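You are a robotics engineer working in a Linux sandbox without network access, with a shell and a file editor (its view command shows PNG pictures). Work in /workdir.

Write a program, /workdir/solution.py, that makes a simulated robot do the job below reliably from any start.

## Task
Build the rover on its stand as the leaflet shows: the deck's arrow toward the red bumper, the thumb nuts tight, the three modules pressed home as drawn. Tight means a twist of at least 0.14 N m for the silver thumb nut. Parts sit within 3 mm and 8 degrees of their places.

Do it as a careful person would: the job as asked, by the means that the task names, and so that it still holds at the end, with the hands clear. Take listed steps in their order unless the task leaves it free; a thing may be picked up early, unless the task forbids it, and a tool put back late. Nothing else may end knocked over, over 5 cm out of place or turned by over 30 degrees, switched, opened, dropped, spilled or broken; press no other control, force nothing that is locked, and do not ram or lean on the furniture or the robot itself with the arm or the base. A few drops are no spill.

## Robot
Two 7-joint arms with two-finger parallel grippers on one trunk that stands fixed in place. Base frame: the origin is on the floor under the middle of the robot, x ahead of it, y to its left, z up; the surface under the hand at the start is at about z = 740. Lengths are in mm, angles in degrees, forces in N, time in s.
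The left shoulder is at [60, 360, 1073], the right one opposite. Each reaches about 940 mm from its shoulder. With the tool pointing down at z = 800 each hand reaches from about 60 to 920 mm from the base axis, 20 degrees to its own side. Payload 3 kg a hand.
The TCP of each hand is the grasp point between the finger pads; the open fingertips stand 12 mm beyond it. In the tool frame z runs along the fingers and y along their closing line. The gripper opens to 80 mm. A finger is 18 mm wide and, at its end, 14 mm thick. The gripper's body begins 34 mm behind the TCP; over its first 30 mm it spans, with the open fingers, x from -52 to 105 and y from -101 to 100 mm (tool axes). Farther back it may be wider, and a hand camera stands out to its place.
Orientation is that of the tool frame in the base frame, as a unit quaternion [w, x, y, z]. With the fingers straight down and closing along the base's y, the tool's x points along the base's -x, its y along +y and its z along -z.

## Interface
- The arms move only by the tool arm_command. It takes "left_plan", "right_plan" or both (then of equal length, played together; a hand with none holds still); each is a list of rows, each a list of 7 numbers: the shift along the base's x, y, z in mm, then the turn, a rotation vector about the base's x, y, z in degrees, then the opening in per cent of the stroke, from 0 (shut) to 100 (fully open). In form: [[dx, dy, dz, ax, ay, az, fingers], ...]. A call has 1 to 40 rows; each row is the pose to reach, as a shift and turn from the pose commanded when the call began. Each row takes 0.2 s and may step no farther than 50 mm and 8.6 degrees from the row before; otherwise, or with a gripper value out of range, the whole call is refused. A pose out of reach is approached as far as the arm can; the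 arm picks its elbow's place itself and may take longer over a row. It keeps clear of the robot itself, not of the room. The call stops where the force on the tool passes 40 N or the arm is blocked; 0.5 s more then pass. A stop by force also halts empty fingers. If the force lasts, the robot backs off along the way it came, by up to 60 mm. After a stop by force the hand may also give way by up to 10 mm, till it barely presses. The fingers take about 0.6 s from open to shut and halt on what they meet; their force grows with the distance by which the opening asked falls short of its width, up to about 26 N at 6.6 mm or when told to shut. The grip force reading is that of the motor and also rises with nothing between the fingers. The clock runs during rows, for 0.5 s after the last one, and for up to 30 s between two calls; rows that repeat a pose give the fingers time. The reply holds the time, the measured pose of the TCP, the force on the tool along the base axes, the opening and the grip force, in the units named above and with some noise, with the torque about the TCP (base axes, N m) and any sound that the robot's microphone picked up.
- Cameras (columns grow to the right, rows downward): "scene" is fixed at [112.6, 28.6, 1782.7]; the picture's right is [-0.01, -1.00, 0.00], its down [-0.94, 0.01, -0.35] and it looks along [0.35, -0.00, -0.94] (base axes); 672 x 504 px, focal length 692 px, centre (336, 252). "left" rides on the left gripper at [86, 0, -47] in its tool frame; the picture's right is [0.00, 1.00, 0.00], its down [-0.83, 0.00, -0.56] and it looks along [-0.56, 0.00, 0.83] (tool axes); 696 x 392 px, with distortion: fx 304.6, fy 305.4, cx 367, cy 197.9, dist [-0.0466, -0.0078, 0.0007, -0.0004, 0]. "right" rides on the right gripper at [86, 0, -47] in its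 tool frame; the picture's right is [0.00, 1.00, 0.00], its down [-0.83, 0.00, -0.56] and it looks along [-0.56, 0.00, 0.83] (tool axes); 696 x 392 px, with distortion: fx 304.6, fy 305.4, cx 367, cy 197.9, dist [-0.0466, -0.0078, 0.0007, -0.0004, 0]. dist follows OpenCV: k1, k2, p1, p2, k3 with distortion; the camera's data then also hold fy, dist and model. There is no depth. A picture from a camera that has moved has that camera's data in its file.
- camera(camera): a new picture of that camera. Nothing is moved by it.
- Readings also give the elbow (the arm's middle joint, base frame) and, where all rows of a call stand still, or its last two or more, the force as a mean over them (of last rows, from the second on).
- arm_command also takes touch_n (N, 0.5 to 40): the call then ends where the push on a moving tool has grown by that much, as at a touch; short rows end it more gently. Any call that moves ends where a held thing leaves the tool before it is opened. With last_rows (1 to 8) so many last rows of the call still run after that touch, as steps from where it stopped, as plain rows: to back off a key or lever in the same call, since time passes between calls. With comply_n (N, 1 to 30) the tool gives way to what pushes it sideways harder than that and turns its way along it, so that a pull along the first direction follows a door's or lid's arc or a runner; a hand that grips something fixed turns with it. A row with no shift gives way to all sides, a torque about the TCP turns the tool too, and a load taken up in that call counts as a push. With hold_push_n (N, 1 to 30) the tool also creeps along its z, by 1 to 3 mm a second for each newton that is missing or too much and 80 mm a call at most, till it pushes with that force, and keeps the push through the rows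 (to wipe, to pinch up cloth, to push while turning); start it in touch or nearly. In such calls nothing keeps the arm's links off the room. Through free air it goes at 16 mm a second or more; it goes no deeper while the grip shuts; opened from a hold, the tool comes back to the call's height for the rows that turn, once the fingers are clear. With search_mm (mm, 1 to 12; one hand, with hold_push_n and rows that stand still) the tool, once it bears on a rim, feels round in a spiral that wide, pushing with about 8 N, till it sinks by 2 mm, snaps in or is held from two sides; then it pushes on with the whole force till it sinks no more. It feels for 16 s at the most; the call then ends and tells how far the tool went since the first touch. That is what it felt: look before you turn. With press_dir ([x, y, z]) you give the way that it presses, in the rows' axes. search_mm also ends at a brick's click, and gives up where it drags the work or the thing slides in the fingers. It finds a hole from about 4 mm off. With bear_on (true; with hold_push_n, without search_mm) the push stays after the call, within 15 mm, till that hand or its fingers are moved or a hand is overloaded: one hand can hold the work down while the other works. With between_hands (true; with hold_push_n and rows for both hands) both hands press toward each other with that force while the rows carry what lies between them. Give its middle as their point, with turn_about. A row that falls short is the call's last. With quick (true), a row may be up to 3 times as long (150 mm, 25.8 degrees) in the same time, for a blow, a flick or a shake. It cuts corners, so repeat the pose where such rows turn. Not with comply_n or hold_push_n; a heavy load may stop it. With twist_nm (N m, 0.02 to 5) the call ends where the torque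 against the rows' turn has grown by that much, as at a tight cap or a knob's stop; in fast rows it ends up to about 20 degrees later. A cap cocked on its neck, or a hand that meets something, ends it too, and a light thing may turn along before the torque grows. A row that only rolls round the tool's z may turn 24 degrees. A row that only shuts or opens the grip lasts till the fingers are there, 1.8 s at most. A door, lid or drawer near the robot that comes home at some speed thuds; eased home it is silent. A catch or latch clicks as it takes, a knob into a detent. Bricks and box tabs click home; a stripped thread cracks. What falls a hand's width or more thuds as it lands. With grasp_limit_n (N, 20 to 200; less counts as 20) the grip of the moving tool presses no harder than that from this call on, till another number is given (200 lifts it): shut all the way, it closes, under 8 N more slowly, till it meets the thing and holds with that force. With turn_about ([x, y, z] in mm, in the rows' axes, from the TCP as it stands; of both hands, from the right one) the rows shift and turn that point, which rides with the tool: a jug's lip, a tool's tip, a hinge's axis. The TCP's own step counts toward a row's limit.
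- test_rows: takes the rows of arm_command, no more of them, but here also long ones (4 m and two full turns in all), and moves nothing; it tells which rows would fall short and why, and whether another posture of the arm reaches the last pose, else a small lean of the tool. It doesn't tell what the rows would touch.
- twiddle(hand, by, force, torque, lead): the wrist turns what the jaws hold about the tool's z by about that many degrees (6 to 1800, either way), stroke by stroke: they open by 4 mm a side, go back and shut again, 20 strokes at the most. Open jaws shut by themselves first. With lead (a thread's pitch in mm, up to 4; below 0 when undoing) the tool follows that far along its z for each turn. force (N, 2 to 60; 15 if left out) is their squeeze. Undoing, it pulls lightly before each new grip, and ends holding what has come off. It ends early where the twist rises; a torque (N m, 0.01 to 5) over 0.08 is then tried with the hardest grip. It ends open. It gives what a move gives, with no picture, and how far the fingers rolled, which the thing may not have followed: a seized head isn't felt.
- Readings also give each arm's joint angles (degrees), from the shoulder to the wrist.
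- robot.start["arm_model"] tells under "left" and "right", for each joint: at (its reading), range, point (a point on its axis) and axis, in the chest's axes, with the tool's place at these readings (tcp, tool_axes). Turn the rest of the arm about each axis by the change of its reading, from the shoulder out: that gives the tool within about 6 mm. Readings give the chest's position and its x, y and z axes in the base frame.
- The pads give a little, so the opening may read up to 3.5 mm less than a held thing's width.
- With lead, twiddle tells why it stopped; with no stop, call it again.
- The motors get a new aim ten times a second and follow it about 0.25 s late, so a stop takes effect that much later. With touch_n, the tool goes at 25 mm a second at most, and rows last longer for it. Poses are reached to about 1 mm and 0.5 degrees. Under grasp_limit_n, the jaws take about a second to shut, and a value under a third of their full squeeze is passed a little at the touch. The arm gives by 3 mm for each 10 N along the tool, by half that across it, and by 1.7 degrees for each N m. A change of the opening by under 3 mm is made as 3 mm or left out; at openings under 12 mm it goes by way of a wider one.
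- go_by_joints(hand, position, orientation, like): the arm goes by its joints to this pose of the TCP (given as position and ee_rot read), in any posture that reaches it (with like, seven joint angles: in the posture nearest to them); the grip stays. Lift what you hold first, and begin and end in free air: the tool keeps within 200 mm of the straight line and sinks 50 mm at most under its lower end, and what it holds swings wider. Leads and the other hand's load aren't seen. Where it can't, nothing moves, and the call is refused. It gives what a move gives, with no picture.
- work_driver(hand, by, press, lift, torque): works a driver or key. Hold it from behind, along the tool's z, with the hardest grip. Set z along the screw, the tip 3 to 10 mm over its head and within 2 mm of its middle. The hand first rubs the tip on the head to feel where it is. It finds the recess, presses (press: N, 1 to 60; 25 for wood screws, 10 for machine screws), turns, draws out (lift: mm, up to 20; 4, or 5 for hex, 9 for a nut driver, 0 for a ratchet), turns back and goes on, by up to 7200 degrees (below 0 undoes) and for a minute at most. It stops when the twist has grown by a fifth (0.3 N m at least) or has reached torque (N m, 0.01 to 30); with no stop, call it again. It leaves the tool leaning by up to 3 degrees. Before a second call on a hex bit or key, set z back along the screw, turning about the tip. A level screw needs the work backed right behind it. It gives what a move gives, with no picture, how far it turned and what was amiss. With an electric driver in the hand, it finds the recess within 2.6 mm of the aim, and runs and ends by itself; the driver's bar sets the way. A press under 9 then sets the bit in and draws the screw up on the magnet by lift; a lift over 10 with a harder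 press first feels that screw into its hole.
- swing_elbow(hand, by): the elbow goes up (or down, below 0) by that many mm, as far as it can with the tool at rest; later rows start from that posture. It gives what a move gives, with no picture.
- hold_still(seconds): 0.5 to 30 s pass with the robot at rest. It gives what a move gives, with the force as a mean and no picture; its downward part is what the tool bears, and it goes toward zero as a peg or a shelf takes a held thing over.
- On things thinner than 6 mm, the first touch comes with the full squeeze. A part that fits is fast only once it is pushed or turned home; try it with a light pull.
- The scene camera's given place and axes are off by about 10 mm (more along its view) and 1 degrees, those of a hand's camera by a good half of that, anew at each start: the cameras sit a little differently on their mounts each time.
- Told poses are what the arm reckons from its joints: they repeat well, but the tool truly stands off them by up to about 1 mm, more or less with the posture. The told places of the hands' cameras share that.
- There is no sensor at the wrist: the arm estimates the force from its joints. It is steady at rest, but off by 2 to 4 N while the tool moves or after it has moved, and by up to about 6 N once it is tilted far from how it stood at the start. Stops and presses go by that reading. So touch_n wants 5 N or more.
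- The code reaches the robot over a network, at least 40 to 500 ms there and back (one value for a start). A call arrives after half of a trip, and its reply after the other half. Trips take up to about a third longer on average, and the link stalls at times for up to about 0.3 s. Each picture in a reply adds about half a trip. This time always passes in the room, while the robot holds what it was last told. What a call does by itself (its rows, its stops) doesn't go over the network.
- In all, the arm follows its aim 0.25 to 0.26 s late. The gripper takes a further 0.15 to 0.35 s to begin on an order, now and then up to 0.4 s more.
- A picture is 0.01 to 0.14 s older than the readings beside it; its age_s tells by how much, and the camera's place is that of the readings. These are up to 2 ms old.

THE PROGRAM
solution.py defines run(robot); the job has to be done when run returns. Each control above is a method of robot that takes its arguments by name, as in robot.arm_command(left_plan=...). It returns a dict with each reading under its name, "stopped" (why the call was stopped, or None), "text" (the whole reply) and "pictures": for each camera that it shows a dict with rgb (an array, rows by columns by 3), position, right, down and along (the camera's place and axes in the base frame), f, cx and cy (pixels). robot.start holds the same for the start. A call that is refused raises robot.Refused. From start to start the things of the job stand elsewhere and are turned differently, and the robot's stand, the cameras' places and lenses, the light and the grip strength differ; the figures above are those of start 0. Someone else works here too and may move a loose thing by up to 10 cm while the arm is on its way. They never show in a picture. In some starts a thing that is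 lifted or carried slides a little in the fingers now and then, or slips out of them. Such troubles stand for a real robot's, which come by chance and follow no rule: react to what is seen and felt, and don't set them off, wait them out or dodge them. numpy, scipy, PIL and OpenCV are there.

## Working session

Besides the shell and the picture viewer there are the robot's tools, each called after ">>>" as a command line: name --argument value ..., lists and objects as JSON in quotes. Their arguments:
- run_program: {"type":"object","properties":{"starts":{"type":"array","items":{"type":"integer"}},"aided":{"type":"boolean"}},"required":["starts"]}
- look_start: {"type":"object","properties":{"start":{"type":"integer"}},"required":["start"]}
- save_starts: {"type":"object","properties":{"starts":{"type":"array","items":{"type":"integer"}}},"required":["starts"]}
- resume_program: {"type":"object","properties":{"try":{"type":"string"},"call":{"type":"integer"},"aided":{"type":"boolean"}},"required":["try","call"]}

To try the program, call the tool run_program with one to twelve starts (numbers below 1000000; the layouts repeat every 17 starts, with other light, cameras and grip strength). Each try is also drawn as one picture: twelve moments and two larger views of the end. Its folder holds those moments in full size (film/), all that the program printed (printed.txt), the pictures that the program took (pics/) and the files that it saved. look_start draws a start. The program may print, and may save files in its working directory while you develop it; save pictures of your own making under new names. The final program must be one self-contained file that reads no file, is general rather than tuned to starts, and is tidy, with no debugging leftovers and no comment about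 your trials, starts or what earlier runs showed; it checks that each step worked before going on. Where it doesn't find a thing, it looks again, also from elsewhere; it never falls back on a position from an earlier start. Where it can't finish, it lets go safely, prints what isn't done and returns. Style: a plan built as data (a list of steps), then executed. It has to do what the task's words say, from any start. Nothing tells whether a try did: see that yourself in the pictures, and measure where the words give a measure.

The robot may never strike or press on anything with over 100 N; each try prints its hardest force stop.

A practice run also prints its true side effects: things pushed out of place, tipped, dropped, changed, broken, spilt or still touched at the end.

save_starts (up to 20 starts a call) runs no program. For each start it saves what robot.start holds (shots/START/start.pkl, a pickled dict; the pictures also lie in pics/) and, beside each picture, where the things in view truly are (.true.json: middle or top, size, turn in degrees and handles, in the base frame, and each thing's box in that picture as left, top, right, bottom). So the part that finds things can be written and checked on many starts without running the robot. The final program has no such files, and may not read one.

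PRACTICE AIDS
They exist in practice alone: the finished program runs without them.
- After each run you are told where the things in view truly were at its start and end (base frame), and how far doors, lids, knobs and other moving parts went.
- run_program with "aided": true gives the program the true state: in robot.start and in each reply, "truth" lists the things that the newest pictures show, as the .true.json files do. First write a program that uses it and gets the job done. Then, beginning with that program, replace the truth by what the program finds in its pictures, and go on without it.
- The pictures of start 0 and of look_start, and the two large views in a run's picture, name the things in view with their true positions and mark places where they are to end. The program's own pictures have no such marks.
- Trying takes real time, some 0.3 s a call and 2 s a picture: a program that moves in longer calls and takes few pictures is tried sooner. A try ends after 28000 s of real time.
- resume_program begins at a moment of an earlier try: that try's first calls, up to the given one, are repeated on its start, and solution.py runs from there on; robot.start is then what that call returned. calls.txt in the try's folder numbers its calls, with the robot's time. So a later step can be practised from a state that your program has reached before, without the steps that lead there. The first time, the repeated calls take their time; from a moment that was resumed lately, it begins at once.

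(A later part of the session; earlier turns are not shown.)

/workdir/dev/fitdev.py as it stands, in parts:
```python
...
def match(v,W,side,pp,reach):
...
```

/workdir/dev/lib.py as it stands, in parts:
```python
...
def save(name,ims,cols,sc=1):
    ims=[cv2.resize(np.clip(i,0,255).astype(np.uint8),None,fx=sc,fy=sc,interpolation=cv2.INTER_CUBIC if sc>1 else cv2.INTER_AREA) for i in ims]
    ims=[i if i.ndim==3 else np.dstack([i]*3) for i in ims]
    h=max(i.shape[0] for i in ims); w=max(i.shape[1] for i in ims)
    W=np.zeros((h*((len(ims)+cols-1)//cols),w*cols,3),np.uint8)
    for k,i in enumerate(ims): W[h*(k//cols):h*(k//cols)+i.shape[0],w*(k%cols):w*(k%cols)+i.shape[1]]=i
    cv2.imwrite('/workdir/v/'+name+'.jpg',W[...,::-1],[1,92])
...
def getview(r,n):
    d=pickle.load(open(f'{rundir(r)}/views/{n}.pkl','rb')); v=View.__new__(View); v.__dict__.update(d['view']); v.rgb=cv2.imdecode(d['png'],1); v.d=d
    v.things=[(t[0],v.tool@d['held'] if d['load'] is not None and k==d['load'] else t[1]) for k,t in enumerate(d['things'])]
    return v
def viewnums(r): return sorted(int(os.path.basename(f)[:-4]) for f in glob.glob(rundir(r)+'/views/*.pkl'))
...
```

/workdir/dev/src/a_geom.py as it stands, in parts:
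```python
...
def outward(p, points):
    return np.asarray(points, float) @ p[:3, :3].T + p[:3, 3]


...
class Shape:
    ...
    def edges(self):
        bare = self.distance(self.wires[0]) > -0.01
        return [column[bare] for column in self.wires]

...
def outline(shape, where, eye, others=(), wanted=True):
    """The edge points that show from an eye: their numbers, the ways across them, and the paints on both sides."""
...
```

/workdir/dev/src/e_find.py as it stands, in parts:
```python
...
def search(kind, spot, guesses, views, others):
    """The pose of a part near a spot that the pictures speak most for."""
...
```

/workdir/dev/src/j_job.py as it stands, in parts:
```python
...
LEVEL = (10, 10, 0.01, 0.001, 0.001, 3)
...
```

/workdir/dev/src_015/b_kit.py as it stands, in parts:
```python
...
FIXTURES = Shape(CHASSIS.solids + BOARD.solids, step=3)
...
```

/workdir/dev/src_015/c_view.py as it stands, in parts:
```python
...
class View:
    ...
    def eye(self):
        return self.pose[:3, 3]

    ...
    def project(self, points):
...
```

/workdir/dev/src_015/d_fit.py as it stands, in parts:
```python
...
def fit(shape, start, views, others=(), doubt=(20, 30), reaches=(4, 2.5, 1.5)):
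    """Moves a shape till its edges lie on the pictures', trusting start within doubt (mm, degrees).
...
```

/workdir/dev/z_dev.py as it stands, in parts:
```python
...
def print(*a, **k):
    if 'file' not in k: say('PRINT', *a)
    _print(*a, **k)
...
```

>>> run_program --starts '[35,54,40,42,44,45,46,13,15,41]'

```text
start 35: the program ran to its end; ended at 1559 s after 1056 calls; force stops 0; side effects: none; picture: runs/018_start35/film.png
truly, at the start (base frame, mm): wheel drive middle [355.0, 272.0, 781.0], turned -90.0 degrees; wheel drive middle [301.0, 444.0, 768.0], turned 50.0 degrees; wheel drive middle [402.0, 384.0, 768.0], turned 32.0 degrees; wheel drive middle [538.0, 383.0, 768.0], turned 176.0 degrees; rover battery middle [369.0, 139.0, 757.0], turned -163.0 degrees; deck spacer middle [273.0, -15.0, 760.0], turned 30.0 degrees; deck spacer middle [404.0, -242.0, 760.0], turned -59.0 degrees; deck spacer middle [400.0, -100.0, 760.0], turned -116.0 degrees; deck spacer middle [393.0, -296.0, 760.0], turned 68.0 degrees; rover deck middle [478.0, -173.0, 781.0], turned -90.0 degrees; silver thumb nut middle [291.0, -69.0, 754.0], turned 15.0 degrees; silver thumb nut middle [257.0, 83.0, 750.0], turned 58.0 degrees; silver thumb nut middle [255.0, 201.0, 748.0], turned 147.0 degrees; silver thumb nut middle [255.0, -233.0, 748.0], turned -149.0 degrees; motor driver middle [334.0, -143.0, 758.0], turned -79.0 degrees; rover controller middle [331.0, -7.0, 754.0], turned -24.0 degrees
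truly, at the end (base frame, mm): wheel drive middle [491.0, 165.0, 793.0], turned 90.0 degrees; wheel drive middle [424.0, -2.0, 793.0], turned -90.0 degrees; wheel drive middle [424.0, 165.0, 793.0], turned -90.0 degrees; wheel drive middle [492.0, -2.0, 793.0], turned 90.0 degrees; rover deck middle [458.0, 82.0, 827.0], turned -90.0 degrees; silver thumb nut middle [494.0, 122.0, 815.0], turned -132.0 degrees; silver thumb nut middle [494.0, 42.0, 815.0], turned -7.0 degrees; silver thumb nut middle [422.0, 122.0, 815.0], turned 81.0 degrees; silver thumb nut middle [422.0, 42.0, 815.0], turned 49.0 degrees; motor driver middle [458.0, 160.0, 821.0], turned -90.0 degrees; rover controller middle [458.0, 2.0, 818.0], turned -90.0 degrees; range sensor middle [458.0, 81.0, 856.0], turned -90.0 degrees
The rover is built.

start 54: the program ran to its end; ended at 1830 s after 1196 calls; force stops 0; side effects: none; picture: runs/018_start54/film.png
truly, at the start (base frame, mm): wheel drive middle [555.0, 222.0, 781.0], turned -91.0 degrees; wheel drive middle [536.0, 398.0, 768.0], turned -26.0 degrees; wheel drive middle [617.0, 204.0, 773.0], turned 145.0 degrees; wheel drive middle [650.0, 357.0, 768.0], turned -161.0 degrees; rover battery middle [749.0, 265.0, 757.0], turned 57.0 degrees; deck spacer middle [468.0, 168.0, 760.0], turned -83.0 degrees; deck spacer middle [531.0, -244.0, 760.0], turned 66.0 degrees; deck spacer middle [546.0, -298.0, 760.0], turned 132.0 degrees; deck spacer middle [756.0, -20.0, 746.0], turned -84.0 degrees; rover deck middle [678.0, -223.0, 781.0], turned -90.0 degrees; silver thumb nut middle [594.0, 5.0, 754.0], turned -16.0 degrees; silver thumb nut middle [555.0, -2.0, 754.0], turned -9.0 degrees; silver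 thumb nut middle [451.0, -309.0, 750.0], turned -88.0 degrees; silver thumb nut middle [465.0, 92.0, 754.0], turned 42.0 degrees; motor driver middle [740.0, -85.0, 758.0], turned 109.0 degrees; rover controller middle [536.0, -413.0, 746.0], turned 118.0 degrees
truly, at the end (base frame, mm): wheel drive middle [691.0, 116.0, 793.0], turned 91.0 degrees; wheel drive middle [624.0, 116.0, 793.0], turned -90.0 degrees; wheel drive middle [625.0, -52.0, 793.0], turned -89.0 degrees; wheel drive middle [692.0, -52.0, 793.0], turned 90.0 degrees; rover battery middle [658.0, 32.0, 793.0], turned 90.0 degrees; deck spacer middle [621.0, 72.0, 794.0], turned -90.0 degrees; deck spacer middle [622.0, -8.0, 794.0], turned -40.0 degrees; rover deck middle [658.0, 32.0, 827.0], turned -90.0 degrees; silver thumb nut middle [622.0, 72.0, 815.0], turned 101.0 degrees; silver thumb nut middle [694.0, 72.0, 815.0], turned -103.0 degrees; silver thumb nut middle [622.0, -8.0, 815.0], turned 14.0 degrees; silver thumb nut middle [694.0, -8.0, 815.0], turned -168.0 degrees; motor driver middle [658.0, 110.0, 821.0], turned -90.0 degrees; rover controller middle [658.0, -48.0, 817.0], turned -90.0 degrees; range sensor middle [658.0, 30.0, 856.0], turned -88.0 degrees
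The rover is built.

start 40: the program ran to its end; ended at 2062 s after 1495 calls; force stops 0; side effects: none; picture: runs/018_start40/film.png
truly, at the start (base frame, mm): wheel drive middle [630.0, 253.0, 768.0], turned -165.0 degrees; wheel drive middle [563.0, 158.0, 781.0], turned -43.0 degrees; wheel drive middle [681.0, 173.0, 760.0], turned -90.0 degrees; wheel drive middle [432.0, 336.0, 768.0], turned 102.0 degrees; rover battery middle [421.0, 64.0, 757.0], turned 137.0 degrees; deck spacer middle [364.0, 285.0, 760.0], turned 81.0 degrees; deck spacer middle [473.0, -150.0, 760.0], turned 11.0 degrees; deck spacer middle [666.0, -142.0, 752.0], turned 21.0 degrees; deck spacer middle [512.0, -249.0, 760.0], turned 163.0 degrees; rover deck middle [578.0, -273.0, 781.0], turned -90.0 degrees; silver thumb nut middle [355.0, 143.0, 749.0], turned 116.0 degrees; silver thumb nut middle [377.0, -399.0, 754.0], turned -107.0 degrees; silver thumb nut middle [651.0, -15.0, 748.0], turned -87.0 degrees; silver thumb nut middle [374.0, -87.0, 754.0], turned 52.0 degrees; motor driver middle [463.0, -240.0, 762.0], turned -90.0 degrees; rover controller middle [653.0, -79.0, 746.0], turned 175.0 degrees
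truly, at the end (base frame, mm): wheel drive middle [524.0, 66.0, 793.0], turned -90.0 degrees; wheel drive middle [591.0, 66.0, 793.0], turned 90.0 degrees; wheel drive middle [592.0, -102.0, 793.0], turned 90.0 degrees; wheel drive middle [524.0, -102.0, 793.0], turned -90.0 degrees; rover battery middle [558.0, -18.0, 792.0], turned -90.0 degrees; deck spacer middle [521.0, -58.0, 794.0], turned 152.0 degrees; deck spacer middle [594.0, 22.0, 794.0], turned -124.0 degrees; deck spacer middle [593.0, -58.0, 794.0], turned 109.0 degrees; deck spacer middle [522.0, 21.0, 794.0], turned 91.0 degrees; rover deck middle [558.0, -18.0, 827.0], turned -90.0 degrees; silver thumb nut middle [522.0, 22.0, 815.0], turned 38.0 degrees; silver thumb nut middle [522.0, -58.0, 815.0], turned 73.0 degrees; silver thumb nut middle [594.0, -58.0, 815.0], turned -136.0 degrees; silver thumb nut middle [594.0, 22.0, 815.0], turned -9.0 degrees; motor driver middle [558.0, 60.0, 820.0], turned -90.0 degrees; rover controller middle [558.0, -98.0, 817.0], turned -90.0 degrees
check the parts under the deck: the front right spacer doesn't sit in its place
place the range sensor: the range sensor sits badly in the fingers
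The rover is built.

start 42: the program ran to its end; ended at 2002 s after 1157 calls; force stops 0; side effects: none; picture: runs/018_start42/film.png
truly, at the start (base frame, mm): wheel drive middle [357.0, 211.0, 768.0], turned -12.0 degrees; wheel drive middle [367.0, 274.0, 768.0], turned -90.0 degrees; wheel drive middle [475.0, 160.0, 773.0], turned 115.0 degrees; wheel drive middle [588.0, 215.0, 768.0], turned 174.0 degrees; rover battery middle [334.0, 58.0, 757.0], turned -33.0 degrees; deck spacer middle [335.0, -268.0, 760.0], turned -162.0 degrees; deck spacer middle [585.0, -154.0, 760.0], turned -8.0 degrees; deck spacer middle [448.0, -319.0, 760.0], turned -92.0 degrees; deck spacer middle [443.0, -185.0, 760.0], turned 148.0 degrees; rover deck middle [528.0, -273.0, 781.0], turned -90.0 degrees; silver thumb nut middle [351.0, -150.0, 754.0], turned -3.0 degrees; silver thumb nut middle [375.0, -13.0, 754.0], turned 26.0 degrees; silver thumb nut middle [321.0, -321.0, 754.0], turned 53.0 degrees; silver thumb nut middle [322.0, -213.0, 754.0], turned -123.0 degrees; motor driver middle [376.0, -312.0, 757.0], turned -172.0 degrees; rover controller middle [602.0, -94.0, 752.0], turned 107.0 degrees
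truly, at the end (base frame, mm): wheel drive middle [474.0, 65.0, 793.0], turned -90.0 degrees; wheel drive middle [542.0, -102.0, 793.0], turned 90.0 degrees; wheel drive middle [474.0, -102.0, 793.0], turned -90.0 degrees; wheel drive middle [542.0, 65.0, 793.0], turned 90.0 degrees; deck spacer middle [472.0, 22.0, 794.0], turned 105.0 degrees; deck spacer middle [472.0, -58.0, 794.0], turned -160.0 degrees; rover deck middle [508.0, -19.0, 827.0], turned -90.0 degrees; silver thumb nut middle [544.0, -59.0, 815.0], turned 64.0 degrees; silver thumb nut middle [544.0, 21.0, 815.0], turned 76.0 degrees; silver thumb nut middle [472.0, -59.0, 815.0], turned 1.0 degrees; silver thumb nut middle [472.0, 21.0, 815.0], turned -177.0 degrees; motor driver middle [508.0, 59.0, 820.0], turned -90.0 degrees; rover controller middle [508.0, -99.0, 817.0], turned -90.0 degrees; range sensor middle [508.0, -21.0, 856.0], turned -91.0 degrees
place the controller: the controller doesn't sit in its place
check the rover: the controller isn't seen in its place
The rover is built.

start 44: the program ran to its end; ended at 1874 s after 1175 calls; force stops 0; side effects: none; picture: runs/018_start44/film.png
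truly, at the start (base frame, mm): wheel drive middle [379.0, 148.0, 768.0], turned 77.0 degrees; wheel drive middle [687.0, 156.0, 765.0], turned -62.0 degrees; wheel drive middle [558.0, 133.0, 768.0], turned -110.0 degrees; wheel drive middle [647.0, 323.0, 763.0], turned -74.0 degrees; rover battery middle [446.0, 12.0, 757.0], turned -78.0 degrees; deck spacer middle [373.0, 42.0, 760.0], turned -154.0 degrees; deck spacer middle [634.0, -114.0, 760.0], turned 69.0 degrees; deck spacer middle [501.0, -202.0, 760.0], turned -169.0 degrees; deck spacer middle [736.0, -298.0, 752.0], turned 60.0 degrees; rover deck middle [578.0, -273.0, 781.0], turned -90.0 degrees; silver thumb nut middle [351.0, -21.0, 750.0], turned 69.0 degrees; silver thumb nut middle [405.0, -301.0, 754.0], turned 150.0 degrees; silver thumb nut middle [355.0, -143.0, 748.0], turned -67.0 degrees; silver thumb nut middle [418.0, -86.0, 754.0], turned 146.0 degrees; motor driver middle [495.0, -452.0, 750.0], turned -18.0 degrees; rover controller middle [507.0, -271.0, 754.0], turned 168.0 degrees
truly, at the end (base frame, mm): wheel drive middle [592.0, -101.0, 793.0], turned 90.0 degrees; wheel drive middle [524.0, -101.0, 793.0], turned -90.0 degrees; wheel drive middle [592.0, 68.0, 793.0], turned 90.0 degrees; wheel drive middle [524.0, 67.0, 793.0], turned -90.0 degrees; rover battery middle [558.0, -17.0, 793.0], turned 90.0 degrees; deck spacer middle [522.0, 24.0, 794.0], turned -75.0 degrees; deck spacer middle [594.0, 23.0, 794.0], turned 151.0 degrees; deck spacer middle [593.0, -57.0, 794.0], turned -169.0 degrees; deck spacer middle [522.0, -57.0, 794.0], turned -30.0 degrees; rover deck middle [559.0, -16.0, 827.0], turned -90.0 degrees; silver thumb nut middle [522.0, -56.0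, 815.0], turned 172.0 degrees; silver thumb nut middle [522.0, 24.0, 815.0], turned 11.0 degrees; silver thumb nut middle [594.0, -56.0, 815.0], turned -159.0 degrees; silver thumb nut middle [594.0, 24.0, 815.0], turned 109.0 degrees; motor driver middle [559.0, 62.0, 821.0], turned -90.0 degrees; rover controller middle [559.0, -96.0, 817.0], turned -90.0 degrees
place the front right wheel drive: the left hand was stopped on its way
place the front right spacer: the right hand was stopped on its way
place the front right spacer: the spacer isn't where it was
The rover is built.

start 45: the program ran to its end; ended at 1574 s after 1066 calls; force stops 0; side effects: none; picture: runs/018_start45/film.png
truly, at the start (base frame, mm): wheel drive middle [358.0, 218.0, 768.0], turned -163.0 degrees; wheel drive middle [589.0, 241.0, 765.0], turned 111.0 degrees; wheel drive middle [492.0, 279.0, 768.0], turned 32.0 degrees; wheel drive middle [546.0, 374.0, 768.0], turned -134.0 degrees; rover battery middle [400.0, 139.0, 757.0], turned 125.0 degrees; deck spacer middle [305.0, -50.0, 752.0], turned -60.0 degrees; deck spacer middle [592.0, -28.0, 760.0], turned -99.0 degrees; deck spacer middle [480.0, -368.0, 752.0], turned 103.0 degrees; deck spacer middle [385.0, -304.0, 760.0], turned -165.0 degrees; rover deck middle [528.0, -223.0, 781.0], turned -90.0 degrees; silver thumb nut middle [348.0, -201.0, 754.0], turned 148.0 degrees; silver thumb nut middle [317.0, 8.0, 754.0], turned 30.0 degrees; silver thumb nut middle [316.0, 85.0, 754.0], turned 29.0 degrees; silver thumb nut middle [349.0, -277.0, 754.0], turned 130.0 degrees; motor driver middle [617.0, -223.0, 750.0], turned -65.0 degrees; rover controller middle [395.0, -394.0, 746.0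], turned 36.0 degrees
truly, at the end (base frame, mm): wheel drive middle [541.0, -52.0, 793.0], turned 90.0 degrees; wheel drive middle [542.0, 116.0, 793.0], turned 90.0 degrees; wheel drive middle [474.0, 116.0, 793.0], turned -90.0 degrees; wheel drive middle [474.0, -52.0, 793.0], turned -90.0 degrees; rover battery middle [508.0, 31.0, 792.0], turned -90.0 degrees; deck spacer middle [543.0, -8.0, 794.0], turned -150.0 degrees; deck spacer middle [543.0, 72.0, 794.0], turned 171.0 degrees; deck spacer middle [472.0, -8.0, 794.0], turned -104.0 degrees; deck spacer middle [471.0, 72.0, 794.0], turned 106.0 degrees; rover deck middle [507.0, 32.0, 827.0], turned -89.0 degrees; silver thumb nut middle [472.0, 72.0, 815.0], turned -60.0 degrees; silver thumb nut middle [544.0, 72.0, 815.0], turned -28.0 degrees; silver thumb nut middle [544.0, -8.0, 815.0], turned -90.0 degrees; silver thumb nut middle [472.0, -8.0, 815.0], turned -74.0 degrees; motor driver middle [506.0, 109.0, 821.0], turned -89.0 degrees; rover controller middle [509.0, -48.0, 817.0], turned -89.0 degrees
The rover is built.

start 46: the program ran to its end; ended at 2223 s after 1332 calls; force stops 0; side effects: none; picture: runs/018_start46/film.png
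truly, at the start (base frame, mm): wheel drive middle [419.0, 30.0, 768.0], turned 109.0 degrees; wheel drive middle [538.0, 214.0, 780.0], turned -104.0 degrees; wheel drive middle [587.0, 87.0, 774.0], turned -76.0 degrees; wheel drive middle [630.0, 229.0, 768.0], turned 176.0 degrees; rover battery middle [650.0, 129.0, 756.0], turned -166.0 degrees; deck spacer middle [658.0, -99.0, 746.0], turned -93.0 degrees; deck spacer middle [641.0, -169.0, 760.0], turned 170.0 degrees; deck spacer middle [655.0, -371.0, 746.0], turned -92.0 degrees; deck spacer middle [677.0, -130.0, 752.0], turned -87.0 degrees; rover deck middle [578.0, -323.0, 781.0], turned -90.0 degrees; silver thumb nut middle [376.0, -157.0, 754.0], turned 129.0 degrees; silver thumb nut middle [352.0, 127.0, 750.0], turned 97.0 degrees; silver thumb nut middle [364.0, -336.0, 754.0], turned 12.0 degrees; silver thumb nut middle [366.0, -374.0, 754.0], turned 177.0 degrees; motor driver middle [463.0, -476.0, 750.0], turned -13.0 degrees; rover controller middle [487.0, -224.0, 754.0], turned -108.0 degrees
truly, at the end (base frame, mm): wheel drive middle [591.0, 16.0, 793.0], turned 90.0 degrees; wheel drive middle [592.0, -151.0, 793.0], turned 90.0 degrees; wheel drive middle [524.0, -152.0, 793.0], turned -90.0 degrees; wheel drive middle [523.0, 16.0, 793.0], turned -89.0 degrees; rover battery middle [558.0, -68.0, 791.0], turned 90.0 degrees; deck spacer middle [521.0, -28.0, 794.0], turned -139.0 degrees; deck spacer middle [594.0, -28.0, 794.0], turned -107.0 degrees; deck spacer middle [522.0, -108.0, 794.0], turned 54.0 degrees; deck spacer middle [594.0, -108.0, 794.0], turned -2.0 degrees; rover deck middle [558.0, -68.0, 827.0], turned -90.0 degrees; silver thumb nut middle [594.0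, -28.0, 815.0], turned -74.0 degrees; silver thumb nut middle [522.0, -108.0, 815.0], turned -155.0 degrees; silver thumb nut middle [594.0, -108.0, 815.0], turned -69.0 degrees; silver thumb nut middle [522.0, -28.0, 815.0], turned -84.0 degrees; motor driver middle [558.0, 10.0, 821.0], turned -90.0 degrees; rover controller middle [559.0, -147.0, 817.0], turned -90.0 degrees
The rover is built.

start 13: the program ran to its end; ended at 2646 s after 1867 calls; force stops 0; side effects: none; picture: runs/018_start13/film.png
truly, at the start (base frame, mm): wheel drive middle [586.0, 91.0, 765.0], turned 79.0 degrees; wheel drive middle [376.0, 195.0, 768.0], turned -119.0 degrees; wheel drive middle [383.0, 86.0, 779.0], turned -132.0 degrees; wheel drive middle [607.0, 197.0, 763.0], turned -84.0 degrees; rover battery middle [333.0, -66.0, 757.0], turned -1.0 degrees; deck spacer middle [318.0, -231.0, 760.0], turned -110.0 degrees; deck spacer middle [625.0, -184.0, 752.0], turned 121.0 degrees; deck spacer middle [435.0, -486.0, 760.0], turned 32.0 degrees; deck spacer middle [385.0, -231.0, 760.0], turned -58.0 degrees; rover deck middle [528.0, -373.0, 781.0], turned -90.0 degrees; silver thumb nut middle [325.0, -143.0, 754.0], turned -155.0 degrees; silver thumb nut middle [351.0, -347.0, 754.0], turned 68.0 degrees; silver thumb nut middle [444.0, -111.0, 754.0], turned -114.0 degrees; silver thumb nut middle [338.0, -471.0, 754.0], turned 86.0 degrees; motor driver middle [627.0, -389.0, 750.0], turned 33.0 degrees; rover controller middle [481.0, -573.0, 746.0], turned -58.0 degrees
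truly, at the end (base frame, mm): wheel drive middle [594.0, 98.0, 773.0], turned 72.0 degrees; wheel drive middle [471.0, 219.0, 768.0], turned -167.0 degrees; wheel drive middle [420.0, 49.0, 773.0], turned -148.0 degrees; wheel drive middle [640.0, 198.0, 763.0], turned -84.0 degrees; rover battery middle [357.0, -54.0, 757.0], turned -3.0 degrees; deck spacer middle [334.0, -218.0, 760.0], turned -113.0 degrees; deck spacer middle [625.0, -184.0, 752.0], turned 121.0 degrees; deck spacer middle [438.0, -478.0, 760.0], turned 29.0 degrees; deck spacer middle [401.0, -221.0, 760.0], turned -61.0 degrees; rover deck middle [537.0, -370.0, 781.0], turned -93.0 degrees; silver thumb nut middle [345.0, -130.0, 754.0], turned -158.0 degrees; silver thumb nut middle [361.0, -335.0, 754.0], turned 65.0 degrees; silver thumb nut middle [525.0, 70.0, 754.0], turned 13.0 degrees; silver thumb nut middle [342.0, -459.0, 754.0], turned 83.0 degrees; motor driver middle [627.0, -389.0, 750.0], turned 33.0 degrees; rover controller middle [481.0, -573.0, 746.0], turned -58.0 degrees
make room round the chassis: the jaws missed the thumb nut
make room round the chassis: the thumb nut isn't where it was
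place the rear left wheel drive: the wheel drive lies otherwise than it seemed
place the rear left wheel drive: the right hand was stopped on its way
place the rear left wheel drive: the wheel drive sits badly in the fingers
place the rear left wheel drive: the wheel drive sits badly in the fingers
place the rear left wheel drive: the wheel drive sits badly in the fingers
place the rear left wheel drive: the wheel drive sits badly in the fingers
place the rear left wheel drive: the wheel drive sits badly in the fingers
place the rear left wheel drive: the wheel drive didn't go into its place
place the rear left wheel drive: the fingers met something beside the wheel drive
place the rear left wheel drive: the wheel drive didn't go into its place
Not done: place the rear left wheel drive, place the front left wheel drive, place the rear right wheel drive, place the front right wheel drive, place the battery, place the rear left spacer, place the front left spacer, place the rear right spacer, place the front right spacer, check the parts under the deck, place the deck, place the rear left thumb nut, tighten the rear left thumb nut, place the front left thumb nut, tighten the front left thumb nut, place the rear right thumb nut, tighten the rear right thumb nut, place the front right thumb nut, tighten the front right thumb nut, place the controller, press the controller, place the motor driver, press the motor driver, place the range sensor, press the range sensor, check the rover

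start 15: the program ran to its end; ended at 1875 s after 1045 calls; force stops 0; side effects: none; picture: runs/018_start15/film.png
truly, at the start (base frame, mm): wheel drive middle [331.0, 145.0, 768.0], turned 131.0 degrees; wheel drive middle [483.0, 296.0, 768.0], turned 20.0 degrees; wheel drive middle [608.0, 299.0, 763.0], turned -85.0 degrees; wheel drive middle [523.0, 395.0, 768.0], turned -15.0 degrees; rover battery middle [330.0, 302.0, 757.0], turned 150.0 degrees; deck spacer middle [319.0, 87.0, 760.0], turned 3.0 degrees; deck spacer middle [447.0, -130.0, 760.0], turned 144.0 degrees; deck spacer middle [381.0, -113.0, 760.0], turned 163.0 degrees; deck spacer middle [624.0, -128.0, 752.0], turned 71.0 degrees; rover deck middle [528.0, -223.0, 781.0], turned -90.0 degrees; silver thumb nut middle [378.0, 7.0, 754.0], turned -128.0 degrees; silver thumb nut middle [599.0, 28.0, 750.0], turned -94.0 degrees; silver thumb nut middle [325.0, -234.0, 754.0], turned -44.0 degrees; silver thumb nut middle [317.0, 12.0, 754.0], turned -16.0 degrees; motor driver middle [416.0, -43.0, 758.0], turned 81.0 degrees; rover controller middle [410.0, -229.0, 755.0], turned -140.0 degrees
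truly, at the end (base frame, mm): wheel drive middle [542.0, 116.0, 793.0], turned 90.0 degrees; wheel drive middle [474.0, 116.0, 793.0], turned -90.0 degrees; wheel drive middle [474.0, -52.0, 793.0], turned -90.0 degrees; wheel drive middle [542.0, -52.0, 793.0], turned 90.0 degrees; deck spacer middle [472.0, 72.0, 794.0], turned -24.0 degrees; deck spacer middle [472.0, -7.0, 794.0], turned 146.0 degrees; rover deck middle [508.0, 33.0, 827.0], turned -90.0 degrees; silver thumb nut middle [544.0, 72.0, 815.0], turned -164.0 degrees; silver thumb nut middle [544.0, -8.0, 815.0], turned -160.0 degrees; silver thumb nut middle [472.0, -8.0, 815.0], turned 97.0 degrees; silver thumb nut middle [472.0, 72.0, 815.0], turned 14.0 degrees; motor driver middle [508.0, 111.0, 821.0], turned -90.0 degrees; rover controller middle [508.0, -47.0, 818.0], turned -90.0 degrees; range sensor middle [508.0, 31.0, 856.0], turned -91.0 degrees
The rover is built.

start 41: the program ran to its end; ended at 2531 s after 1479 calls; force stops 0; side effects: none; picture: runs/018_start41/film.png
truly, at the start (base frame, mm): wheel drive middle [555.0, 222.0, 781.0], turned -90.0 degrees; wheel drive middle [679.0, 395.0, 768.0], turned -109.0 degrees; wheel drive middle [756.0, 198.0, 763.0], turned -88.0 degrees; wheel drive middle [484.0, 349.0, 768.0], turned 90.0 degrees; rover battery middle [484.0, 154.0, 757.0], turned 96.0 degrees; deck spacer middle [488.0, -124.0, 760.0], turned 168.0 degrees; deck spacer middle [762.0, -34.0, 752.0], turned 128.0 degrees; deck spacer middle [601.0, -145.0, 760.0], turned -83.0 degrees; deck spacer middle [728.0, -57.0, 760.0], turned 93.0 degrees; rover deck middle [678.0, -223.0, 781.0], turned -90.0 degrees; silver thumb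 nut middle [476.0, -70.0, 754.0], turned -63.0 degrees; silver thumb nut middle [481.0, 9.0, 754.0], turned -170.0 degrees; silver thumb nut middle [715.0, 7.0, 754.0], turned -66.0 degrees; silver thumb nut middle [473.0, -270.0, 754.0], turned 151.0 degrees; motor driver middle [574.0, -90.0, 758.0], turned -160.0 degrees; rover controller middle [596.0, -250.0, 754.0], turned -179.0 degrees
truly, at the end (base frame, mm): wheel drive middle [692.0, 116.0, 793.0], turned 90.0 degrees; wheel drive middle [691.0, -52.0, 793.0], turned 90.0 degrees; wheel drive middle [623.0, -52.0, 793.0], turned -90.0 degrees; wheel drive middle [625.0, 116.0, 793.0], turned -90.0 degrees; rover battery middle [658.0, 32.0, 793.0], turned -90.0 degrees; deck spacer middle [622.0, 72.0, 794.0], turned -169.0 degrees; rover deck middle [658.0, 33.0, 827.0], turned -90.0 degrees; silver thumb nut middle [622.0, 73.0, 815.0], turned -16.0 degrees; silver thumb nut middle [694.0, 72.0, 815.0], turned 106.0 degrees; silver thumb nut middle [694.0, -8.0, 815.0], turned 23.0 degrees; silver thumb nut middle [622.0, -7.0, 815.0], turned 57.0 degrees; motor driver middle [659.0, 111.0, 820.0], turned -90.0 degrees; rover controller middle [659.0, -47.0, 817.0], turned -90.0 degrees; range sensor middle [658.0, 31.0, 856.0], turned -90.0 degrees
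place the rear left spacer: the spacer didn't go into its place
place the front right spacer: the spacer lies otherwise than it seemed
place the front right spacer: the spacer isn't where it was
The rover is built.
```

```bash
cd /workdir/dev; grep -E 'STEP|PRINT|TAKE|NOTE|REFUS|DRAG|REANC' ../runs/018_start13/log.txt | cut -c1-130 | head -16; python - <<'EOF'
import re,ast,glob,numpy as np
for f in sorted(glob.glob('/workdir/runs/018_start*/log.txt')):
    step=0;out=[]
    for l in open(f):
        if ' STEP ' in l: step=int(l.split()[2])
        m=re.search(r' F (\[.*?\]) M',l)
        if m and step<22:
            F=ast.literal_eval(m[1])
            if np.hypot(*F[:2])>7.5: out.append(f"{l.split()[0]}:{np.hypot(*F[:2]):.0f}")
    print(f.split('/')[-2],len(out),*out[:10])
EOF
```

```text
#0 STEP 0 find the kit sim 0 real 0 cpu 1
#82 STEP 1 find the parts sim 98 real 156 cpu 20
#82 STEP 2 make room round the chassis sim 98 real 156 cpu 20
#82 TAKE thumb nut (-7.2,-63.9,13.5 t2) left c1.5 w21 op35/35 13/15 -> (-130.0,-175.0,14.1 t0)
#99 PRINT make room round the chassis: the jaws missed the thumb nut
#111 TAKE thumb nut (-98.9,-42.0,14.6 t3) right c5.7 w21 op44/35 18/23 -> (-190.0,17.5,36.0 t0)
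#119 PRINT make room round the chassis: the thumb nut isn't where it was
#137 TAKE thumb nut (-99.0,-41.6,14.4 t2) right c5.3 w21 op51/35 2/0 -> (-190.0,17.5,36.0 t0)
#157 STEP 3 place the rear left wheel drive sim 276 real 433 cpu 85
#157 TAKE wheel drive (-210.1,70.5,22.8 t15) right c1.1 w40 op54/49 15/0 -> (-84.0,26.0,52.7 t0)
#165 PRINT place the rear left wheel drive: the wheel drive lies otherwise than it seemed
#166 TAKE wheel drive (-209.7,102.9,22.7 t16) right c1.5 w10 op24/24 16/0 -> (-84.0,26.0,52.7 t0)
#184   NOTE ['stopped (right hand): the held thing left the tool; the commanded pose is now the measured one']
#184 PRINT place the rear left wheel drive: the right hand was stopped on its way
#336 TAKE wheel drive (-208.6,-88.7,40.1 t10) right c1.0 w40 op54/49 10/0 -> (-84.0,26.0,52.7 t0)
#373 PRINT place the rear left wheel drive: the wheel drive sits badly in the fingers
018_start13 9 #1378:9 #1383:9 #1386:9 #1409:10 #1429:9 #1799:8 #1830:8 #1844:8 #1850:8
018_start15 1 #490:8
018_start35 1 #596:8
018_start40 3 #562:8 #563:9 #564:12
018_start41 0
018_start42 0
018_start44 0
018_start45 0
018_start46 0
018_start54 0
```

```bash
cd /workdir/dev; ./L 18/13 90 99 | sed -E 's/ q\[.*//' | grep -v "  look"; ./L 18/13 180 200 | grep -v "  look" | head -24; python - <<'EOF'
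from lib import *
ims=[]
ns=viewnums('18/13')
for n in (89,104,119,150,165,173,190,196):
    k=min(ns,key=lambda a:abs(a-n)); v=getview('18/13',k); im=v.rgb.copy()
    for sh,P in [(FIXTURES,np.eye(4))]:
        i=outline(sh,P,v.eye)[0]
        for q in v.project(outward(P,sh.edges[0][i]))[::2]:
            if abs(q).max()<2000: cv2.circle(im,tuple(np.rint(q).astype(int).tolist()),0,(255,0,255),2)
    cv2.putText(im,str(k),(3,24),0,.8,(0,255,0),2); ims.append(im)
save('a',ims,3,0.75)
EOF
```

```text
#91   confirm thumb nut 0.23/0.56 -0.4 -0.4 0.4 2.4 -1.6 0.2
#91   identify [ -7.2 -63.9  13.5] None
#91  refind -0.4 -0.4 0.4 1.6 -0.4 0.0
#92   . arm l 6 [440.7,-110.1,784.7] F [-1.0,0.1,1.9] op 35.0 0.0
#92   settle True 1 -0.4 0.3 -0.1 0.1 0.2 0.1
#93   . arm l 5 [446.1,-110.4,765.2] F [-1.2,-0.4,-0.1] op 35.0 0.1
#94   . arm l 1 [444.9,-111.0,766.3] F [-1.0,0.1,0.0] op 35.0 0.0
#95   . arm l 1 [445.7,-111.0,764.5] F [-1.1,0.0,-0.2] op 35.0 0.1
#96   . arm l 1 [445.8,-110.8,765.9] F [-1.3,0.7,0.0] op 35.0 0.1
#96   settle True 4 0.0 0.3 0.4 -0.1 -0.2 -0.0
#97   . arm l 2 [445.8,-110.8,765.9] F [-1.3,0.6,0.1] op 0.0 23.1
#98   . arm l 2 [445.8,-110.8,765.9] F [-1.3,0.7,0.1] op 35.0 0.0
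#99   . arm l 6 [432.8,-109.3,813.6] F [-0.6,-0.3,-0.6] op 35.0 0.1
#99 PRINT make room round the chassis: the jaws missed the thumb nut
#180   . arm r 1 [628.3,87.3,796.2] F [0.0,-0.6,-0.6] op 24.5 0.0 q[40,48,0,90,-22,33,-18]
#180   settle True 5 -0.5 -0.3 -0.5 -0.0 -0.0 -0.3
#181   . arm r 2 [628.2,87.4,796.1] F [0.5,-1.6,-2.0] op 9.4 29.7 q[40,48,0,90,-22,33,-18]
#182   . arm r 6 [628.1,87.0,819.4] F [-0.8,-3.0,-2.9] op 9.4 29.7 q[39,45,0,91,-21,34,-18]
#183   . arm r 4 [628.1,86.9,879.4] F [0.8,-2.6,-2.6] op 2.4 0.0 q[39,39,1,93,-20,39,-20]
#184   . go_ r 0 [628.2,86.9,879.4] F [0.8,-2.7,-2.7] op 0.0 20.8 q[39,39,1,93,-20,39,-20]
#184   NOTE ['stopped (right hand): the held thing left the tool; the commanded pose is now the measured one']
#184 PRINT place the rear left wheel drive: the right hand was stopped on its way
#186   . arm l 2 [400.2,400.0,1200.1] F [-0.4,0.7,0.4] op 79.4 0.0 q[-6,-39,0,136,0,83,-6]
#187   . go_ r 0 [399.6,-400.0,1199.6] F [0.3,2.0,-0.6] op 0.0 21.0 q[-6,-39,0,136,0,83,-6]
#188   . go_ l 0 [580.3,103.5,949.5] F [-0.5,0.1,-0.5] op 79.4 0.0 q[26,13,0,119,0,46,11]
#191   . go_ l 0 [647.3,114.1,949.3] F [-0.5,-0.1,1.2] op 79.4 0.0 q[21,22,1,106,0,51,-111]
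#194   . go_ l 0 [648.2,66.9,949.5] F [0.6,1.4,-1.1] op 79.4 0.1 q[24,26,2,100,-1,53,-182]
#197   . go_ l 0 [586.6,65.5,950.0] F [0.2,0.7,0.8] op 79.4 0.1 q[30,17,-1,114,0,48,73]
#200   . go_ l 0 [557.6,154.8,931.5] F [-0.8,-0.7,0.0] op 79.4 0.0 q[15,6,6,139,15,20,-36]
```

View /workdir/v/a.jpg

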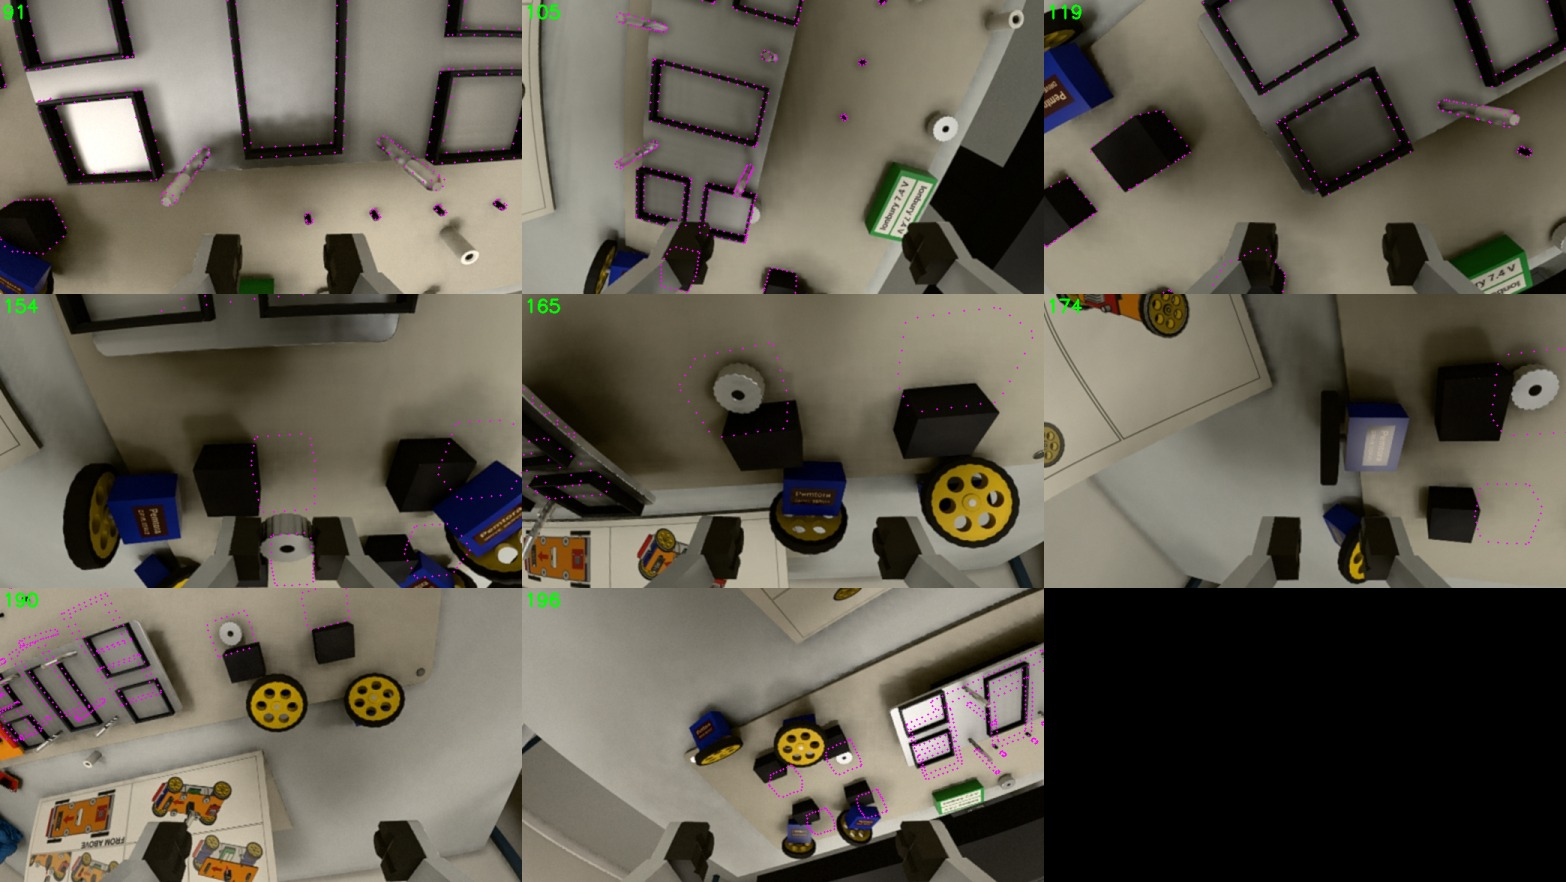

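```bash
cd /workdir/dev; ./L 18/13 119 154 | grep -v "  look\|identify" | sed -E 's/ +/ /g'| cut -c1-125; grep -n "def way_out" -A16 src/g_plan.py; python - <<'EOF'
from lib import *
for k in viewnums('18/13'):
    if 115<k<156:
        v=getview('18/13',k); p,s=fit(FIXTURES,np.eye(4),[v],(),LEVEL,(3,2)); print(k,round(s,2),end='; ')
EOF
```

```text
#119 confirm thumb nut 0.02/0.68 -0.1 0.2 -0.5 -0.9 1.1 0.0
#119 PRINT make room round the chassis: the thumb nut isn't where it was
#121 . arm r 6 [441.5,-3.0,846.8] F [0.5,-2.7,-2.2] op 44.1 0.1 q[43,17,1,133,-37,29,-72]
#122 . arm r 2 [441.5,-3.0,846.7] F [0.5,-2.8,-2.3] op 80.1 0.1 q[43,17,1,133,-37,29,-72]
#123 . go_ r 0 [424.3,-37.7,938.3] F [0.3,0.1,-2.7] op 80.1 0.0 q[42,1,-1,139,0,39,11]
#126 . go_ r 0 [429.9,8.2,938.1] F [0.8,-0.8,-1.2] op 80.1 0.0 q[45,6,0,131,0,42,75]
#129 . go_ r 0 [414.7,-97.5,919.0] F [0.6,-0.8,-2.2] op 80.1 0.1 q[41,-5,-3,156,22,15,-43]
#132 . go_ r 0 [517.4,59.4,918.6] F [-2.5,0.4,-2.0] op 80.1 0.1 q[40,30,4,95,-7,68,-192]
#135 . go_ r 0 [502.0,-46.2,938.4] F [-0.9,-0.4,-2.9] op 80.1 0.1 q[37,9,-2,127,0,42,-114]
#137 confirm thumb nut 0.22/0.71 -0.0 0.3 -0.2 0.9 -0.2 -0.3
#137 TAKE thumb nut (-99.0,-41.6,14.4 t2) right c5.3 w21 op51/35 2/0 -> (-190.0,17.5,36.0 t0)
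#138 . go_ r 0 [468.0,-10.4,840.7] F [0.1,0.3,-1.7] op 80.1 0.1 q[42,20,-1,129,1,29,-5]
#141 . arm r 2 [468.1,-10.4,840.8] F [0.0,0.3,-1.8] op 51.1 0.2 q[42,20,-1,129,1,29,-5]
#142 . go_ r 0 [465.0,-12.7,826.3] F [-0.1,-0.2,-1.9] op 51.1 0.0 q[41,22,0,128,-1,30,75]
#143 . arm r 2 [464.9,-12.8,813.9] F [0.8,-0.5,-0.9] op 51.1 0.1 q[41,24,0,128,-1,29,75]
#145 confirm thumb nut 0.37/0.86 -0.2 -0.1 0.1 4.5 2.2 0.0
#145 refind -0.2 -0.1 0.1 2.3 0.4 -0.0
#146 . arm r 7 [463.8,-14.0,784.3] F [0.8,-0.5,-0.8] op 51.1 0.0 q[42,27,-1,129,-3,23,76]
#146 settle True 1 -0.2 0.3 0.2 -0.3 0.1 0.0
#147 . arm r 5 [463.7,-15.1,763.8] F [1.1,0.4,-0.7] op 51.1 0.2 q[43,30,-2,128,-3,20,77]
#147 settle True 1 0.3 -0.3 -0.3 -0.1 -0.1 0.1
#148 . arm r 2 [464.2,-14.6,763.6] F [-0.2,-0.9,-1.2] op 20.3 29.7 q[43,30,-2,128,-3,20,77]
#149 . arm r 6 [464.3,-14.6,786.9] F [1.2,-1.6,-4.3] op 20.3 30.1 q[43,27,-2,129,-3,23,77]
#150 . arm r 3 [463.9,-15.2,835.5] F [0.3,-1.7,-4.2] op 20.3 30.0 q[43,20,-2,131,-3,28,76]
#151 . go_ r 0 [524.5,67.8,835.2] F [-1.0,-1.0,-0.2] op 20.3 30.4 q[41,33,0,108,-1,38,-41]
#152 . arm r 3 [524.7,67.5,807.2] F [1.3,-1.8,-1.7] op 20.3 30.0 q[41,36,1,108,-1,35,-41]
#154 fit study_load 0.61 0.0 0.0 0.8 0.0 0.1 -0.0
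#154 fit study_load 0.75 0.4 -0.0 0.9 0.4 3.0 -0.0
#154 held 0.4 -0.0 0.9 0.4 3.0 -0.0
232:def way_out(kind, where, tool, width, relief):
233-    """The least shift that brings a grasped part and the fingers out from under whatever hangs over them."""
234-    shifts = 3 * Z + np.array([[far * turn(a) @ X for far in (0, 3, 6, 10, 15, 21, 28, 36, 45)] for a in ROUND])
235-    points, tools = carried(moved(where, shifts.reshape(-1, 3)), kind.skin), moved(tool, shifts.reshape(-1, 3))
236-    covered = np.maximum(np.mean(points[..., 2] < relief.wider[1].at(points), 1), 0.01)
237-    covered += 0.3 * (headroom(relief.wider[1], finger_points(tools, width)) < 0)
238-    sunken = -clearance(relief, points)
239-    blocked = np.isinf(crowding(relief, tools, width)) | (sunken > max(sunken[0], 0) + 1)
240-    costs = covered + 0.002 * length(shifts).ravel() + np.cumsum(blocked.reshape(shifts.shape[:2]), 1).ravel()
241-    return shifts.reshape(-1, 3)[costs.argmin()]
242-
243-
244-def drag_targets(kind, where, relief, arms):
245-    """Shifts of a part along rays, and their costs: how far each leaves it from where it can well be grasped."""
246-    spot = outward(where, kind.shape.middle)
247-    shifts = np.array([[far * turn(a) @ X for far in range(0, 91, 10)] for a in ROUND])
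248-    sunken = -clearance(relief, outward(where, kind.skin) + shifts[..., None, :])
119 0.84; 125 0.82; 128 0.85; 131 0.83; 134 0.86; 137 0.92; 140 0.74; 145 0.63; 154 0.06; 
```

```bash
cd /workdir/dev; sed -n 143,155p ../runs/018_start13/calls.txt | cut -c1-160; python - <<'EOF'
import re,glob,ast,numpy as np
# duration of go_by_joints against the largest joint change
rows=[]
for d in sorted(glob.glob('/workdir/runs/01[58]_start*')):
    T={}
    for l in open(d+'/calls.txt'):
        m=re.match(r'\s*(\d+)\D+?([\d.]+) s',l) or re.match(r'\s*(\d+).*?([\d]+\.\d+)',l)
        if m: T[int(m[1])]=float(m[2])
    q={};p={}
    for l in open(d+'/log.txt'):
        m=re.match(r'#(\d+)   \. (\w+) (\w) \d+ (\[.*?\]).* q(\[.*?\])',l)
        if m:
            n=int(m[1]); Q=np.array(ast.literal_eval(m[5])); P=np.array(ast.literal_eval(m[4]))
            if m[2]=='go_' and m[3] in q and n in T and n-1 in T: rows.append((d[-11:],n,T[n]-T[n-1],abs(Q-q[m[3]]).max(),np.linalg.norm(P-p[m[3]])))
            q[m[3]]=Q;p[m[3]]=P
A=np.array([r[2:] for r in rows]); print(len(A))
for lo in range(0,300,30):
    k=(A[:,1]>=lo)&(A[:,1]<lo+30)
    if k.any(): print(lo,k.sum(),np.percentile(A[k,0],[2,50,90,99]).round(1))
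print([r for r in rows if '018_start13' in r[0] and 137<r[1]<160])
EOF
```

```text
143 256.0 s arm_command
144 257.0 s hold_still
145 257.1 s camera
146 259.1 s arm_command
147 260.7 s arm_command
148 262.0 s arm_command
149 263.8 s arm_command
150 265.0 s arm_command
151 268.6 s go_by_joints
152 269.7 s arm_command
153 270.8 s hold_still
154 270.8 s camera
155 272.7 s arm_command
2875
0 309 [1.1 1.6 2.5 8.6]
30 830 [ 1.6  2.2  3.  13.1]
60 529 [ 2.2  2.8  3.9 23.4]
90 562 [ 2.9  3.4  3.9 27.2]
120 358 [ 3.7  4.1  4.8 31.8]
150 138 [ 4.4  4.8  6.3 30.1]
180 43 [ 5.   5.4  6.  15.4]
210 60 [ 5.7  6.4  7.3 22.7]
240 25 [ 6.4  7.  16.7 29.4]
270 20 [7.1 7.3 7.7 7.9]
[('018_start13', 138, 26.0, np.int64(109), np.float64(109.46657023950274)), ('018_start13', 142, 2.5999999999999943, np.int64(80), np.float64(15.004999166944334)), ('018_start13', 151, 3.6000000000000227, np.int64(117), np.float64(102.76891553383251)), ('018_start13', 158, 6.300000000000011, np.int64(137), np.float64(74.87810093745702))]
```

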